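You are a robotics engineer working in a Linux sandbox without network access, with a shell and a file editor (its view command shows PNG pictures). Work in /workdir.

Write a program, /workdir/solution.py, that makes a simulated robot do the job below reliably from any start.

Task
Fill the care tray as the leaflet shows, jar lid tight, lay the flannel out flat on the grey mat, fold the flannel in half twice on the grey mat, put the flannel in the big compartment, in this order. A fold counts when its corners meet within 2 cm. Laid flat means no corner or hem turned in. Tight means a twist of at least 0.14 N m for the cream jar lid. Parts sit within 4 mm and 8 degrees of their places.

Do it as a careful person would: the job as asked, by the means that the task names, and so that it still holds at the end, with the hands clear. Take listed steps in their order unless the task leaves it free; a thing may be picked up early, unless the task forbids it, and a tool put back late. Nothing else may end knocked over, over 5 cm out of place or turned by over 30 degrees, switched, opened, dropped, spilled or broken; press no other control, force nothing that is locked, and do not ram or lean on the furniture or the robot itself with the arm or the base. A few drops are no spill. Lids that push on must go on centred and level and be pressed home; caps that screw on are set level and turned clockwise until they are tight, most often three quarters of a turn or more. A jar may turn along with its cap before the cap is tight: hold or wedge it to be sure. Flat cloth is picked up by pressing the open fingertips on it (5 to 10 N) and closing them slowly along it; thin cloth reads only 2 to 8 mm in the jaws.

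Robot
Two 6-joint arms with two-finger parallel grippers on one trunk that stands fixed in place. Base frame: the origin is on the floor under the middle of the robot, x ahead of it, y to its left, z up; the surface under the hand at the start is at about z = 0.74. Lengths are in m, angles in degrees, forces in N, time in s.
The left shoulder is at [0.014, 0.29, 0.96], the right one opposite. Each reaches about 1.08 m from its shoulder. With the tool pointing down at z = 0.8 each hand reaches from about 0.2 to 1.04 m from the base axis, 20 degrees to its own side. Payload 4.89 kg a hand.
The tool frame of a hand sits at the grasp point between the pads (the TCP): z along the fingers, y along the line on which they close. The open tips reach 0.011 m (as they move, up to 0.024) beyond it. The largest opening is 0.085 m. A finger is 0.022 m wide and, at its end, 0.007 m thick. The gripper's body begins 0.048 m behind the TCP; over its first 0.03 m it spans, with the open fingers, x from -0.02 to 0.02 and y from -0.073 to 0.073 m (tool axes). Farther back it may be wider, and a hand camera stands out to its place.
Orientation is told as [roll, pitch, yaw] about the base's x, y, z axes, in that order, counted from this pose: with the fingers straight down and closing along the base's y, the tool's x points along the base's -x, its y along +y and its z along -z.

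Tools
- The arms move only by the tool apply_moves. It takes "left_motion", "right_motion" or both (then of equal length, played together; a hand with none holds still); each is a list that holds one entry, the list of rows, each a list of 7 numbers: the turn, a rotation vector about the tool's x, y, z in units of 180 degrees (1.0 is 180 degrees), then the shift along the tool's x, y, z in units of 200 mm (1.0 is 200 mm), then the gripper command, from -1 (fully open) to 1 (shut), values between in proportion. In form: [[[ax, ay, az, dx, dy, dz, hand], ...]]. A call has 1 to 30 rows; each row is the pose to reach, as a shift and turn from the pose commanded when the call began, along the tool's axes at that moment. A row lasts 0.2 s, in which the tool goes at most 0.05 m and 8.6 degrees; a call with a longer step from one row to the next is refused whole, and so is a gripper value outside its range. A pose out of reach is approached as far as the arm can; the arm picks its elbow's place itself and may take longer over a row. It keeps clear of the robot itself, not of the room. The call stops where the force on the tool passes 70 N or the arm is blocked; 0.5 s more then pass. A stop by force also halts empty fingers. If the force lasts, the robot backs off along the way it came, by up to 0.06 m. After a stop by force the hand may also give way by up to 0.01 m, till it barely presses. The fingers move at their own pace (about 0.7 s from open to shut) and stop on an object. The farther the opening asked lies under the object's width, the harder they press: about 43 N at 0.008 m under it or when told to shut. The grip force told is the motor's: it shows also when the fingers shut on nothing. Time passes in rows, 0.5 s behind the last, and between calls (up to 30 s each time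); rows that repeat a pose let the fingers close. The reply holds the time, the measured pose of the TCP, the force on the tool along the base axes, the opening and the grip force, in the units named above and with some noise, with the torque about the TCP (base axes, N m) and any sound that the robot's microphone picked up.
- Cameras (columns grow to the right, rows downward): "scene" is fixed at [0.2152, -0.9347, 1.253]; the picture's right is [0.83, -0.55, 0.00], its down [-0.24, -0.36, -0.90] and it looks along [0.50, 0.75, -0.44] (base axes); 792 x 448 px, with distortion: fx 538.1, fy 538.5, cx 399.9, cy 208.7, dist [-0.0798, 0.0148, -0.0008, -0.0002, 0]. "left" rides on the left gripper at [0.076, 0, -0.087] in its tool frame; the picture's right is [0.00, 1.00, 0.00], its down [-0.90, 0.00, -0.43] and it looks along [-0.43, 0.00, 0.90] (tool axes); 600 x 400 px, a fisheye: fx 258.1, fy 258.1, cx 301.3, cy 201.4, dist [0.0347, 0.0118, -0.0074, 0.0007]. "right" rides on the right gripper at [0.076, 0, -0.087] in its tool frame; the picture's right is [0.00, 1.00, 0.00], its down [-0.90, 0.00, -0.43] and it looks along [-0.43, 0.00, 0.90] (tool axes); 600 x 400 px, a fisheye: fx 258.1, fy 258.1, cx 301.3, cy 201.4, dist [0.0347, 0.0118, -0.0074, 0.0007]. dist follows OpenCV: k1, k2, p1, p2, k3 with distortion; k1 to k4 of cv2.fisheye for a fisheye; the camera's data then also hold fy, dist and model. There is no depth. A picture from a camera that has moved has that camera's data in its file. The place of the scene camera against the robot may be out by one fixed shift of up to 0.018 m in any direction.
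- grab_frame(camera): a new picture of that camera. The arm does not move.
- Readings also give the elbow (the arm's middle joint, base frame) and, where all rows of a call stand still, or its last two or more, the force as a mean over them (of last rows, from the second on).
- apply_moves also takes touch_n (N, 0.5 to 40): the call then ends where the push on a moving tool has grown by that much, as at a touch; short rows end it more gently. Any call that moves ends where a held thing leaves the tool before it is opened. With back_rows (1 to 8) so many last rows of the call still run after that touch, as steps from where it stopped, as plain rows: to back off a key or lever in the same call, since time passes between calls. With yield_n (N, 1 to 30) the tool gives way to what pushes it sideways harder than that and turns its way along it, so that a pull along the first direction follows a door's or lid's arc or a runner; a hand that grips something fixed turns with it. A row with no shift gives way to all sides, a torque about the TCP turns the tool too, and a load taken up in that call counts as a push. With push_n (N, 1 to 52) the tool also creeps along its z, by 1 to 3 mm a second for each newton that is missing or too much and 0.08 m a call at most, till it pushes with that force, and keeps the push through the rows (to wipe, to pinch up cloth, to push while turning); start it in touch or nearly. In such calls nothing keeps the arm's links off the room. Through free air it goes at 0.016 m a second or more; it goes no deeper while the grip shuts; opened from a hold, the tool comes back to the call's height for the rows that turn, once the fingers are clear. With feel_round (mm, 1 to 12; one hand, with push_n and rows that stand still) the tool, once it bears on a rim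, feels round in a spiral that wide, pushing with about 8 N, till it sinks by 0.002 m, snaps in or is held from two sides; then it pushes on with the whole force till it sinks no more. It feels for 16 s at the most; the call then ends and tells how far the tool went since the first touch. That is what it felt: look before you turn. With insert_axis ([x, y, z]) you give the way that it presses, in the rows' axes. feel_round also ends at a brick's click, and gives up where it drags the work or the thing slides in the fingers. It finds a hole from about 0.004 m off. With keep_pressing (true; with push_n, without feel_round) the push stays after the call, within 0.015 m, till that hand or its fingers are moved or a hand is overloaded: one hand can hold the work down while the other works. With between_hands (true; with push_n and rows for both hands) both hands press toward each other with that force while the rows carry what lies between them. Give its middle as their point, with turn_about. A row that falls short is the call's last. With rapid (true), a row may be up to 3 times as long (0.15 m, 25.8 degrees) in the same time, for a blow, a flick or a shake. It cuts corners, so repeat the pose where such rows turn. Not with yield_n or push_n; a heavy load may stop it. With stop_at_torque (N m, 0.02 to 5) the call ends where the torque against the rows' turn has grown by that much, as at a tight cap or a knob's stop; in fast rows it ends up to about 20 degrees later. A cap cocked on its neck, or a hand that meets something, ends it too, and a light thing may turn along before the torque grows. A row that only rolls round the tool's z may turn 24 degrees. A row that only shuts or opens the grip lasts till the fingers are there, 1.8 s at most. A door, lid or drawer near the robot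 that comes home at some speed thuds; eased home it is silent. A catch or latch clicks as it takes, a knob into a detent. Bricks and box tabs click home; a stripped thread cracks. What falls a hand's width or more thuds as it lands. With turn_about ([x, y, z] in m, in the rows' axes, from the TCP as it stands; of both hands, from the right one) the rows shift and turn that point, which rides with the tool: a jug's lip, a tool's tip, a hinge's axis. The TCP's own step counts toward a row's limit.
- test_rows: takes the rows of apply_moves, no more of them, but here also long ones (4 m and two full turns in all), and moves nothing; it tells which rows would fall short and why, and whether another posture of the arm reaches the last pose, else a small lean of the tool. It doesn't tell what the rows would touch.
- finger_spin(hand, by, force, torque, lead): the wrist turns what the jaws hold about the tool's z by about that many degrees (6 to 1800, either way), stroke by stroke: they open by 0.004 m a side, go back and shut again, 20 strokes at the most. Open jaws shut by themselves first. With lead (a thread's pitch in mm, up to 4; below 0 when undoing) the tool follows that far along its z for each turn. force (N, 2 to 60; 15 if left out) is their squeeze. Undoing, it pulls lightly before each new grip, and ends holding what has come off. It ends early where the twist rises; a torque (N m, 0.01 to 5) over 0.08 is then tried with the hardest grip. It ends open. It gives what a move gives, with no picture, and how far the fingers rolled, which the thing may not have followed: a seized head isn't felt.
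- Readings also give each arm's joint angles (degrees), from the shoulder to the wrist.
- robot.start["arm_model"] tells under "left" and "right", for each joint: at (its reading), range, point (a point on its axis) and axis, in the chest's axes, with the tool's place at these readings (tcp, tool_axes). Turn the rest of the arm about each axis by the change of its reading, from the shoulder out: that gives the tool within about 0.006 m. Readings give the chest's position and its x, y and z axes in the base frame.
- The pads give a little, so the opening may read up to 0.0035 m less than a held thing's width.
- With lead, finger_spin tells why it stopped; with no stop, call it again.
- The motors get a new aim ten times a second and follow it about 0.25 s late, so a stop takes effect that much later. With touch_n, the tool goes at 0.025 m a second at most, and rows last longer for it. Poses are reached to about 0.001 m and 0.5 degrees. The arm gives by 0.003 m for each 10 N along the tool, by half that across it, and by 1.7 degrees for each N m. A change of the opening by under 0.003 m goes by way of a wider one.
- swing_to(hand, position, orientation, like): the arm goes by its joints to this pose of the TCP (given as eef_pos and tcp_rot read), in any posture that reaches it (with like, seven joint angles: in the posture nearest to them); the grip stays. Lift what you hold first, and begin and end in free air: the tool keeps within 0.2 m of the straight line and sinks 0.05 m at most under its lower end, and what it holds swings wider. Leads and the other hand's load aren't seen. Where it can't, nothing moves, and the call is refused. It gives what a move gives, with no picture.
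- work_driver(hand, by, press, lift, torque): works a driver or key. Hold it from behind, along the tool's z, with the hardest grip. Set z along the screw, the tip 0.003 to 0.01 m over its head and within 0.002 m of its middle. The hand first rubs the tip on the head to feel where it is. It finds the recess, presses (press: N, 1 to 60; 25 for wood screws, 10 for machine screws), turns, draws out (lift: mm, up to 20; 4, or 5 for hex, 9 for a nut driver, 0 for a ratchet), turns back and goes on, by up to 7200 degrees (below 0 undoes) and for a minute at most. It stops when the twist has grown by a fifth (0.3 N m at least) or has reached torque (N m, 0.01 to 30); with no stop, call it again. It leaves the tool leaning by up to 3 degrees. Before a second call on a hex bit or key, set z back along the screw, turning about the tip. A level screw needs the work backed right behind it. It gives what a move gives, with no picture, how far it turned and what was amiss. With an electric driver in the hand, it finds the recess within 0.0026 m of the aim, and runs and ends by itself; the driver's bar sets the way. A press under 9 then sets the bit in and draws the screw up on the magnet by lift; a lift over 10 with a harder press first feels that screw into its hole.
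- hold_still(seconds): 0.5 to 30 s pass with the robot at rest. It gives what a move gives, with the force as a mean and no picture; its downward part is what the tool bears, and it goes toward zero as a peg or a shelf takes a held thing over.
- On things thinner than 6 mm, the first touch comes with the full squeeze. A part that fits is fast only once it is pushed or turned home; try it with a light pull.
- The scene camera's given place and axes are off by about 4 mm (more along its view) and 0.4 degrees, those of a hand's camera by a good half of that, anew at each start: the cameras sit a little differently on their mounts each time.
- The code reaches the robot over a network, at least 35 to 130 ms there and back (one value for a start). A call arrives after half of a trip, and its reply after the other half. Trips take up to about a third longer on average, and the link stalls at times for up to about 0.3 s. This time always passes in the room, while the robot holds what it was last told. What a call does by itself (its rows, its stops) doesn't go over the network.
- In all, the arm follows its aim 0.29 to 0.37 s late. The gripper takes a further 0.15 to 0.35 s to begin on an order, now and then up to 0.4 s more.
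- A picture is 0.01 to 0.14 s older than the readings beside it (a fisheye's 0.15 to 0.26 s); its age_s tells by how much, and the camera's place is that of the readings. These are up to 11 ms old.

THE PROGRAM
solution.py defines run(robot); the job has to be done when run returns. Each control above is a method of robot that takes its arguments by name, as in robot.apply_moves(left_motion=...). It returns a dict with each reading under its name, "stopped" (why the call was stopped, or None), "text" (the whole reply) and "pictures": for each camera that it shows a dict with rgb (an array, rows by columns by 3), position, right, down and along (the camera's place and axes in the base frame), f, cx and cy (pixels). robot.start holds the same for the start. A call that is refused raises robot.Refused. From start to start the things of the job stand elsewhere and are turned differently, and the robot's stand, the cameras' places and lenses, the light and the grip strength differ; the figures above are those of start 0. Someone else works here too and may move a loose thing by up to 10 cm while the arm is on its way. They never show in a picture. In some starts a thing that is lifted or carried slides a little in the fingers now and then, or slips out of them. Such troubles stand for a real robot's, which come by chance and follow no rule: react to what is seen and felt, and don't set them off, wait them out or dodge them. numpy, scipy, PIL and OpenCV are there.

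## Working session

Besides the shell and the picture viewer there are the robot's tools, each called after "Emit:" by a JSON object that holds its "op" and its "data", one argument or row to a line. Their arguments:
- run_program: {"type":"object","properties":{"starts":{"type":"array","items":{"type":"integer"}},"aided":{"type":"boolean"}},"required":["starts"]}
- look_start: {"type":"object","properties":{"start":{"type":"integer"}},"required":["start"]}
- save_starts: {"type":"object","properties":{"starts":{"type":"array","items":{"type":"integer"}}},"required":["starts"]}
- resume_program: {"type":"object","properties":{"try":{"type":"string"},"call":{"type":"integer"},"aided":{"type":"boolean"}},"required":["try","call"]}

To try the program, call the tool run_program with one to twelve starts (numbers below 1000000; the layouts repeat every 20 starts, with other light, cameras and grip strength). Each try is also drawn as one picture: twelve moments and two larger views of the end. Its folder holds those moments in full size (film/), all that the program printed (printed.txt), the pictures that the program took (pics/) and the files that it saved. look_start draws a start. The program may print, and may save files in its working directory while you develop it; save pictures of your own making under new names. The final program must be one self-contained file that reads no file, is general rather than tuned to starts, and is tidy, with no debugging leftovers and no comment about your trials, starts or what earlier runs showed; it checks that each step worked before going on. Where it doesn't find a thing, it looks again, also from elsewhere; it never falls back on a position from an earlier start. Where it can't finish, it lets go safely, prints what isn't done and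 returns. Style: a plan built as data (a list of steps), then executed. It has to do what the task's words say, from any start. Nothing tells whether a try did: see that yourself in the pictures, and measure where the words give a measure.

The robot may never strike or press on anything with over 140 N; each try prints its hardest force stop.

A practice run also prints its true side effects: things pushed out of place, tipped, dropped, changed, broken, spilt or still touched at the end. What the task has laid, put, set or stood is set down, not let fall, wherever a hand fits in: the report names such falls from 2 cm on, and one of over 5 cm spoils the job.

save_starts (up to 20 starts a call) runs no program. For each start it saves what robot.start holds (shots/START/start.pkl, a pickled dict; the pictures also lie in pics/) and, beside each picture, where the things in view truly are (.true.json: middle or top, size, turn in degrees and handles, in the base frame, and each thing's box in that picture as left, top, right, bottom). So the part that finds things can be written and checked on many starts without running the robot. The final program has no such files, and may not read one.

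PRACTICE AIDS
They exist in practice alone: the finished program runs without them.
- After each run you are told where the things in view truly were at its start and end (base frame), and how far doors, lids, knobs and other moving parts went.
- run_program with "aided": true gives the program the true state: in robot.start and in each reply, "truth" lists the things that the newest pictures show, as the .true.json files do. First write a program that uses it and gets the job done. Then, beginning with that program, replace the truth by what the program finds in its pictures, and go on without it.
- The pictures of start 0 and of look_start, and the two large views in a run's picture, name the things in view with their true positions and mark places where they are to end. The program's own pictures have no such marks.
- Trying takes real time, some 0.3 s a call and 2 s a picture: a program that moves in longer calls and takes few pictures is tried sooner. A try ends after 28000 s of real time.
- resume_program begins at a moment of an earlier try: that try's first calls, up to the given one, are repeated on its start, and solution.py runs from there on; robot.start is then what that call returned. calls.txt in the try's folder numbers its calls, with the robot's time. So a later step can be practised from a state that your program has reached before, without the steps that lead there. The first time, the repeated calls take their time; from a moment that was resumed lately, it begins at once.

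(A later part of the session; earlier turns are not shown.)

View /workdir/view/a.png

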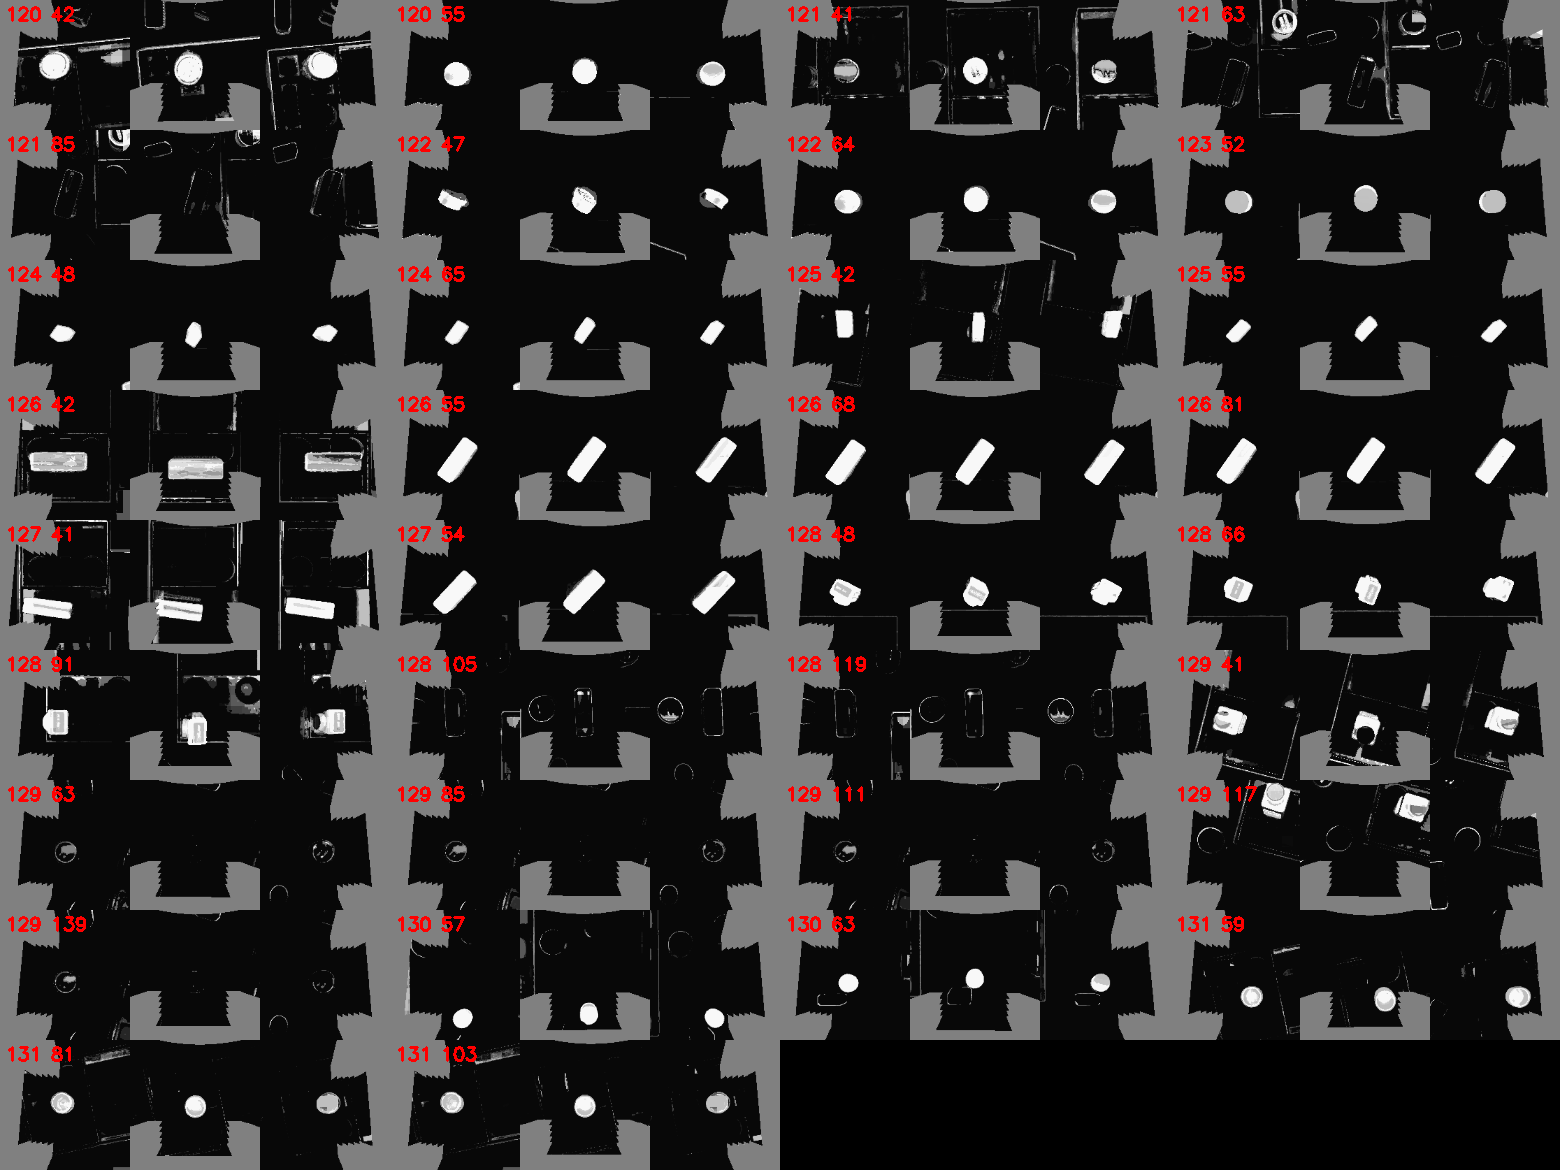

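```bash
cd /workdir; wc -l src/*.py
```

```text
  231 src/a_base.py
  210 src/b_view.py
   92 src/c_job.py
  512 src/d_tray.py
  253 src/d_tray_fallen.py
  672 src/e_cloth.py
   74 src/f_plan.py
 2044 total
```

```bash
cd /workdir; sed -n 1,420p src/e_cloth.py
```

```text
# ---------------------------------------------------------------- seeing the flannel

CLOTH = 0.26

Tip = namedtuple("Tip", "xy angle inward rough")


class Cloth:
    """The flannel's silhouette: its points, its outline and the tips that stick out of it."""

    def __init__(self, chart, contour):
        self.chart = chart
        self.mask = cv2.drawContours(np.zeros(chart.seen.shape, np.uint8), [contour], 0, 1, -1)
        self.points = chart.xy[self.mask > 0]
        self.outline = chart.place(contour)
        self.middle = self.points.mean(0)
        self.share = len(self.points) * chart.cell ** 2 / CLOTH ** 2
        rim = cv2.dilate(self.mask, np.ones((7, 7))) > 0
        self.whole = chart.seen[rim].all() and not (rim[[0, -1]].any() or rim[:, [0, -1]].any())
        self.tips = self.find_tips(contour[:, 0])

    def find_tips(self, contour):
        cell = self.chart.cell
        radius = round(0.024 / cell)
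        disc = cv2.circle(np.zeros((2 * radius + 1,) * 2, np.float32), (radius, radius), radius, 1, -1)
        filled = cv2.filter2D(self.mask.astype(np.float32), -1, disc / disc.sum(), borderType=cv2.BORDER_CONSTANT)
        angles = 360 * filled[contour[:, 1], contour[:, 0]] - 12
        light = cv2.GaussianBlur(np.log(self.chart.rgb[..., :2].sum(-1) + 10), (0, 0), 0.002 / cell)
        slope = np.hypot(*np.gradient(light, cell))
        inner = cv2.erode(self.mask, np.ones((round(0.011 / cell),) * 2)) > 0
        tips = []
        for k in np.argsort(angles):
            xy = self.outline[k]
            if angles[k] > 145:
                break
            if (angles[k] > angles[np.linalg.norm(self.outline - xy, axis=1) < 0.018].min()
                    or any(np.linalg.norm(xy - tip.xy) < 0.02 for tip in tips)):
                continue
            near = np.linalg.norm(self.chart.xy - xy, axis=-1) < 0.04
            rough = np.percentile(slope[near & inner], 90) if (near & inner).any() else 50.0
            tips.append(Tip(xy, angles[k], unit(self.chart.xy[near & (self.mask > 0)].mean(0) - xy), rough))
        return tips

    def sides(self, yaw):
        """In axes turned by yaw, the offsets of the near, right, far and left side, each without its ends."""
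        local = (self.outline - self.middle) @ yawed(yaw)[:2, :2]
        central = np.abs(local) < 0.8 * np.percentile(np.abs(local), 85, axis=0)
        return [local[central[:, 1 - axis] & (sign * local[:, axis] > 0), axis] for sign in (-1, 1) for axis in (0, 1)]

    def box(self, forward):
        """The rectangle along the straight sides: its pose, with x nearest to forward, and its size."""
        yaw = min(forward + np.arange(-45, 45, 0.25), key=lambda yaw: np.mean(
            np.concatenate([np.abs(side - np.median(side)) for side in self.sides(yaw)])))
        low, high = np.reshape([np.median(side) for side in self.sides(yaw)], (2, 2))
        return Pose(at(self.middle + yawed(yaw)[:2, :2] @ (low + high) / 2, MAT_TOP), yawed(yaw)), high - low

    def extent(self, forward):
        """The length and width over all, with whatever sticks out."""
        return np.ptp(self.outline @ self.box(forward)[0].R[:2, :2], axis=0)

    def edge_at(self, xy, inward):
        """Where the silhouette begins on the line through xy that runs inward."""
        offsets = self.points - xy
        on_line = np.abs(offsets @ across(inward)) < 0.005
        return xy + inward * (offsets[on_line] @ inward).min() if on_line.any() else xy

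    def corners(self, forward):
        """The outermost points toward near right, near left, far left and far right."""
        return np.array([self.outline[(self.outline @ heading(forward + turn)).argmax()]
                         for turn in (-135, 135, 45, -45)])

    def corner_tips(self, forward):
        return [Tip(corner, 90, unit(self.middle - corner), 0) for corner in self.corners(self.box(forward)[0].yaw)]

    def blunt(self, forward):
        """Which corners lack their very tips."""
        areas = [((tip.xy - self.points) @ tip.inward > -0.008).sum() * self.chart.cell ** 2 for tip in self.corner_tips(forward)]
        return np.array(areas) > 2.5 * 0.008 ** 2

    def flaws(self, forward):
        """The corners, and the way from each to where its two hems would meet if they ran on straight."""
        box, size = self.box(forward)
        local = (self.outline - box.xy) @ box.R[:2, :2] / (size / 2)

        def hem(axis, sign, end):
            """The offset of a hem at one of its ends, going by its two halves."""
            halves = [np.median(local[(sign * local[:, axis] > 0) & between(half * local[:, 1 - axis], 0, 0.75), axis])
                      for half in (end, -end)]
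            return halves[0] + 0.8 * (halves[0] - halves[1])

        meets = [(hem(0, x, y), hem(1, y, x), 0) for x, y in ((-1, -1), (-1, 1), (1, 1), (1, -1))]
        corners = self.corners(box.yaw)
        return corners, box.carry(meets * np.r_[size / 2, 0])[:, :2] - corners

    def side_lengths(self, forward):
        square = np.add(*self.flaws(forward))
        return np.linalg.norm(square - np.roll(square, 1, 0), axis=1)


def is_cloth(rgb):
    _, red, blue = shades(rgb)
    return (blue < -0.47) & (red > -0.25) & (red < 0.32)


def spot_cloth(views, middle, z):
    chart = Chart(views, middle - 0.3, middle + 0.3, z, 0.001)
    yellow = is_cloth(cv2.GaussianBlur(chart.rgb, (0, 0), 1.0)) & chart.seen
    yellow = cv2.morphologyEx(yellow.astype(np.uint8), cv2.MORPH_OPEN, np.ones((4, 4)))
    contours, _ = cv2.findContours(yellow, cv2.RETR_EXTERNAL, cv2.CHAIN_APPROX_NONE)
    largest = max(contours, key=cv2.contourArea, default=None)
    if largest is None or cv2.contourArea(largest) * chart.cell ** 2 < 0.1 * CLOTH ** 2:
        return None
    return Cloth(chart, largest)


def hand_for(job, xy):
    return "right" if xy[1] < job.mat.p[1] - 0.15 else "left"


def see_cloth(job, middle, height=0.36):
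    """Looks at the flannel, from the side on which it lies, until all of it is in the picture."""
    elsewhere = [job.mat.xy + offset for offset in ((0, 0.25), (0, 0), (-0.2, 0.15), (-0.15, -0.1), (0, -0.35))]
    views = []
    for _ in range(8):
        hand = hand_for(job, middle)
        job.park(OTHER[hand])
        views.append(job.look(hand, middle, height))
        floor = min(ground(job, middle), TABLE + COMPARTMENT_FLOOR)
        cloth = spot_cloth(views, middle, floor + 0.003 * max(job.folds, 1))
        if cloth is not None and cloth.whole and np.linalg.norm(cloth.middle - middle) < 0.07:
            job.cloth = cloth
            return cloth
        if cloth is not None:
            middle, height = cloth.middle, min(max(height, 0.36) + 0.04 * (not cloth.whole), 0.44)
        elif elsewhere:
            middle, height = elsewhere.pop(0), 0.42
    raise Trouble("the flannel is not to be seen")


# ---------------------------------------------------------------- holding the flannel

@dataclass
class Nip:
    """Where and how a hand pinches the cloth."""
    xy: np.ndarray                      # midway between the open fingertips
    closing: np.ndarray                 # the line on which they close
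    opening: float
    sweep: float = 0.0                  # at 0.5 the hand moves so that the finger on the closing side stays put
    tipping: tuple = (0.0, 0.0)         # toward where and by how many degrees the gripper leans
    yaw: float = 0.0                    # of the two yaws that suit, the hand takes the one nearer to this
    slide: float = 0.0                  # it lands upright so far out on the side it leans to, and slides the top layer in

    @property
    def axes(self):
        yaw = self.yaw + wrap(bearing(self.closing) - 90 - self.yaw, 180)
        return leant(self.tipping) @ yawed(yaw) @ DOWN


def leant(toward):
    """The turn that leans an upright thing toward a plane vector, by as many degrees as that is long."""
    return turned(np.radians(at(across(toward), 0)))


def fingertips_at(arms, hand, place, axes):
    """The tool pose that has the shut fingertips at that place."""
    axes = arms.leaning(hand, Pose(place - TIP * axes[:, 2], axes)).R
    return Pose(place - TIP * axes[:, 2], axes)


def holding_cloth(job, hand):
    return job.arms.opening[hand] == SHUT and job.arms.width(hand) > 0.0007


def press_through(job, track, push):
    """Plays rows with the fingertips pressed down, and goes on where cloth that shifts in the jaws stops the call."""
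    for _ in range(4):
        stop = all(track.values()) and job.arms.play(track, push_n=push)["stopped"]
        if not stop or "left the tool" not in stop:
            return
        done = int(stop.split()[3])
        track = {hand: (rows[done - 1:done] * 3 * bool(rows[done:]) + rows[done:])[-30:] for hand, rows in track.items()}


def nip_pose(job, hand, nip, height, slid=0.0, tipped=0.0):
    """The tool pose for a nip, that high over the ground and so far on with its slide and its lean."""
    xy = nip.xy + (1 - slid) * nip.slide * unit(nip.tipping)
    axes = leant((tipped - 1) * bool(nip.slide) * np.array(nip.tipping)) @ nip.axes
    return fingertips_at(job.arms, hand, at(xy, ground(job, nip.xy) + 0.011 * abs(nip.axes[2, 0]) + height), axes)


def touch_down(job, nips):
    job.arms.move(**{hand: [nip.opening, nip_pose(job, hand, nip, 0.1)] for hand, nip in nips.items()})
    for step, height in ((0.03, 0.017), (0.005, 0.003)):
        job.arms.move(step, **{hand: [nip_pose(job, hand, nip, height)] for hand, nip in nips.items()})


def nip_rows(job, nips):
    """The rows in which pressed fingertips slide, lean and shut."""
    stages = [(0, 0)] * 3
    if any(nip.slide for nip in nips.values()):
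        stages += [(k / 3, 0) for k in (1, 2, 3, 3)] + [(1, k / 5) for k in (1, 2, 3, 4, 5, 5, 5)]
    count = min(int(min(nip.opening for nip in nips.values()) / 0.0033) + 1, 15)
    track = {}
    for hand, nip in nips.items():
        poses = [nip_pose(job, hand, nip, 0.003, *stage) for stage in stages]
        track[hand] = [(pose, nip.opening) for pose in poses]
        track[hand] += [(poses[-1].shifted(at(nip.closing, 0) * nip.sweep * (nip.opening - opening)), opening)
                        for opening in [*np.linspace(nip.opening, SHUT, count), SHUT]]
    return track


def come_away(job, paths):
    """Moves empty hands off the cloth; cloth that clings to a finger stops the call as it comes off."""
    try:
        job.arms.move(0.03, **paths)
    except Blocked:
        job.arms.move(0.03, **paths)


def pinch(job, nips):
    """Presses the fingertips on the cloth and shuts them on it; a hand that catches nothing tries again, farther in."""
    for _ in range(3):
        touch_down(job, nips)
        press_through(job, nip_rows(job, nips), 8)
        nips = {hand: nip for hand, nip in nips.items() if not holding_cloth(job, hand)}
        if not nips:
            return
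        come_away(job, {hand: [job.arms.pose(hand).shifted(0.02 * UP)] for hand in nips})
        for nip in nips.values():
            nip.xy = nip.xy + 0.004 * (nip.sweep * nip.closing + unit(job.cloth.middle - nip.xy))
            nip.opening += 0.004
    raise Trouble("the flannel was not caught")


def lift_off(job, hands):
    """Draws the hands back along their fingers and sets them upright."""
    arms = job.arms
    paths = {}
    for hand in hands:
        back = arms.leaning(hand, arms.pose(hand).nudged((0, 0, -0.025, 0, 0, 0)))
        paths[hand] = [back, arms.leaning(hand, upright(back.xy, max(back.p[2], 0.88), back.yaw))]
    come_away(job, paths)


def let_go(job, hands, onward=np.zeros(2)):
    """Opens the fingers, strokes on along the cloth and lifts the hands."""
    arms = job.arms
    arms.move(0.01, **{hand: [0.03, arms.pose(hand).shifted(at(onward, 0))] for hand in hands})
    lift_off(job, hands)


def unpinch(job, nips, neat=False):
    """Undoes pinches with the fingertips pressed on the cloth, which draws the pleats out again."""
    track = {}
    for hand, nip in nips.items():
        now = job.arms.pose(hand)
        outward = -at(unit((now.R @ nip.axes.T @ at(nip.closing, 0))[:2]), 0)
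        track[hand] = [(now.shifted((nip.sweep + 0.3 * neat) * opening * outward), opening)
                       for opening in np.r_[0, 0, 0, np.linspace(0, 1, 10), 1] * (nip.opening + 0.008)]
    press_through(job, track, 7)
    lift_off(job, nips)


def iron(job, strokes, stretch):
    """Presses on two places and draws them apart; then at each one finger holds the cloth and the other strokes on."""
    nips = {hand: Nip(place - 0.034 * way, way, 0.012, yaw=-30 * SIDE[hand]) for hand, (place, way) in strokes.items()}
    apart = at(unit(nips["left"].xy - nips["right"].xy), 0) * stretch / 2
    touch_down(job, nips)
    track = {}
    for hand, nip in nips.items():
        poses = [job.arms.pose(hand).shifted(share * SIDE[hand] * apart) for share in (0, 0, 0, 0, 0.25, 0.5, 0.75, 1, 1)]
        track[hand] = [(pose, nip.opening) for pose in poses]
        for more in np.r_[np.linspace(0, 1, 15), 1] * 0.056:
            shift = at(nip.closing * more / 2, tip_length(nip.opening + more) - tip_length(nip.opening))
            track[hand].append((poses[-1].shifted(shift), nip.opening + more))
    press_through(job, track, 6)
    lift_off(job, nips)


class Line:
    """Both hands take hold of the flannel and then move together, as the two ends of a line."""

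    def __init__(self, job, nips):
        self.job, self.arms, self.nips = job, job.arms, nips
        for hand in HANDS:
            nips[hand].yaw = wrap(bearing(nips["left"].xy - nips["right"].xy) - 90) - SIDE[hand] * 50
        pinch(job, nips)
        left, right = (nips[hand].xy + nips[hand].sweep * nips[hand].opening * nips[hand].closing for hand in HANDS)
        self.middle, self.span = (left + right) / 2, np.linalg.norm(left - right)
        self.turn = wrap(bearing(left - right) - 90)

    def at(self, middle, height, turn=0.0, tipping=(0.0, 0.0), slack=0.0, roll=0.0):
        """The hands' poses with the fingertips that high over the mat; roll lifts the left end about the right one."""
        left, span = heading(turn + 90), self.span - slack
        right_end, rolled = at(middle - span / 2 * left, MAT_TOP + height), leant(-roll * left)
        ends = {"left": right_end + rolled @ at(span * left, 0), "right": right_end}
        return {hand: fingertips_at(self.arms, hand, ends[hand], rolled @ leant(tipping) @ yawed(turn - self.turn) @ self.nips[hand].axes)
                for hand in HANDS}

    def move(self, step, *stations):
        self.arms.move(step, **{hand: [station[hand] for station in stations] for hand in HANDS})
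        if not all(holding_cloth(self.job, hand) for hand in HANDS):
            raise Trouble("the flannel slipped out of the fingers")

    def pull_taut(self, middle, height):
        for _ in range(2):
            apart = self.at(middle, height, slack=max(-0.11, self.span - 1.42 * CLOTH))
            track = self.arms.track({hand: [apart[hand]] for hand in HANDS}, 0.002)
            taut = self.arms.play({hand: rows[:30] for hand, rows in track.items()}, touch_n=2.5)["stopped"]
            self.span = np.linalg.norm(np.subtract(*(self.arms.pose(hand).carry((0, 0, TIP)) for hand in HANDS)))
            if taut:
                break


def draw_out(job, hand):
    """Draws the flannel that hangs from one hand out over the mat, so that it lies as a kite, and lets it go."""
    arms = job.arms

    def over_mat(x, y, height):
        place = job.mat.xy + (x, 0.06 + SIDE[hand] * y)
        return arms.leaning(hand, upright(place, MAT_TOP + TIP + height, -90 * SIDE[hand]))

    now = arms.pose(hand)
    clear = 1.1 if job.room_beside_tray(now.xy) < 0.05 else 0.98
    arms.go(hand, arms.leaning(hand, upright(now.xy, max(now.p[2], clear), now.yaw)), over_mat(-0.26, -0.15, 0.385))
    arms.go(hand, over_mat(-0.26, -0.15, 0.355), over_mat(-0.13, -0.16, 0.318), over_mat(-0.07, -0.11, 0.275),
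            over_mat(-0.06, 0.1, 0.045), over_mat(-0.06, 0.15, 0.007), step=0.035)
    let_go(job, [hand])


def clings(job, hand):
    """Whether cloth hangs from one of the open fingers: it then shows below it whichever way the hand is turned."""
    rest = job.rest_pose(hand)
    for yaw in (0, 70 * SIDE[hand]):
        job.arms.go(hand, OPEN, upright(rest.xy, rest.p[2], yaw))
        view = job.view(hand)
        below = [[(0, side * OPEN / 2, depth) for depth in np.linspace(0.016, 0.036, 6)] for side in (-1, 1)]
        if is_cloth(view.sample(view.project(view.tool.carry(below)))).mean(1).max() < 0.6:
            return False
    return True


def pull_off(job, hand):
    """Gets clinging cloth off a finger: the other hand holds it down on the mat while this one goes away."""
    draw_out(job, hand)
    pinch(job, {OTHER[hand]: Nip(job.mat.xy + (-0.06, 0.06 - 0.03 * SIDE[hand]), heading(0), 0.034)})
    come_away(job, {hand: [job.rest_pose(hand)]})
    let_go(job, [OTHER[hand]])


def free_hands(job):
    """Lays down whatever still hangs from a hand, and takes the hands away."""
    arms = job.arms
    for attempt in range(5):
        holder = next((hand for hand in HANDS if holding_cloth(job, hand) and arms.pose(hand).p[2] > 0.81), None)
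        others = [hand for hand in HANDS if hand != holder]
        with suppress(Blocked):
            arms.move(**{hand: [max(arms.opening[hand], 0.03)] for hand in others})
            if attempt:
                away = unit(arms.pose("left").xy - arms.pose("right").xy)
                arms.move(0.02, **{hand: [arms.pose(hand).shifted(at(0.03 * SIDE[hand] * away, 0.03))] for hand in HANDS})
            job.park(*others)
            if holder:
                draw_out(job, holder)
            return
    raise Trouble("the hands cannot get clear")


def put_cloth_down(job):
    """After a mishap: sees that nothing of the flannel is left in or on the fingers."""
    free_hands(job)
    for hand in HANDS:
        job.park(*HANDS)
        if clings(job, hand):
            pull_off(job, hand)


# ---------------------------------------------------------------- laying the flannel flat

def drag_out(job, tip, bite):
    """Hangs the flannel from one tip and draws it out; a deep bite takes only the uppermost layer."""
    hand = hand_for(job, tip.xy)
    job.park(OTHER[hand])
    pinch(job, {hand: Nip(tip.xy + bite * tip.inward, across(tip.inward), 0.034)})
    draw_out(job, hand)


def spread(job, cloth, tips, neat):
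    """Lifts the flannel by two tips, pulls it taut between them and draws it out over the mat.

    A neat spread takes a clean hem just inside its corners, lays it down the way it lay and smooths the pleats out.
    Gives the two places at which it let go.
    """
    left, right = sorted(tips, key=lambda tip: -tip.xy[1])
    along = unit(left.xy - right.xy)
    inward = across(along) * np.sign(across(along) @ (cloth.middle - left.xy))
    nips = {}
    for hand, tip in zip(HANDS, (left, right)):
        sideways = -SIDE[hand] * along
        side_hem = cloth.edge_at(tip.xy + 0.02 * sideways + 0.013 * inward, sideways)
        hem = cloth.edge_at(side_hem + 0.024 * sideways, inward)
        nips[hand] = (Nip(hem + 0.013 * inward, sideways, 0.032, 0.5) if neat
                      else Nip(tip.xy + 0.018 * tip.inward, across(tip.inward), 0.034))
    line = Line(job, nips)
    way = heading(180 if neat and inward[0] > 0 else 0)
    lane = job.mat.xy + (0, 0.005 if neat else 0.04)
    if way[0] < 0:
        back, ahead = 0.16, 0.135
    else:
        back, ahead = min(0.26 if neat else 0.33, lane[0] - 0.35), 0.1 if neat else 0.115
    start, end, length = lane - back * way, lane + ahead * way, back + ahead
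    ramp = [(0.0, 0.258), (length - 0.255, 0.228)] if neat else [(0.0, 0.28), (length - 0.17, 0.155)]
    high = ramp[0][1] + (0.03 if neat else 0.05)
    line.span -= 0.008
    line.move(0.04, *(line.at(line.middle + share ** 1.5 * (start - line.middle), 0.035 + share * (high - 0.035),
                              (1 - share ** 2) * line.turn) for share in np.linspace(0, 1, 5)))
    line.pull_taut(start, high)
    line.span -= 0.006
    line.move(0.03, *(line.at(start + distance * way, height) for distance, height in ramp),
              line.at(end - 0.05 * way, 0.03), line.at(end, 0.004))
```

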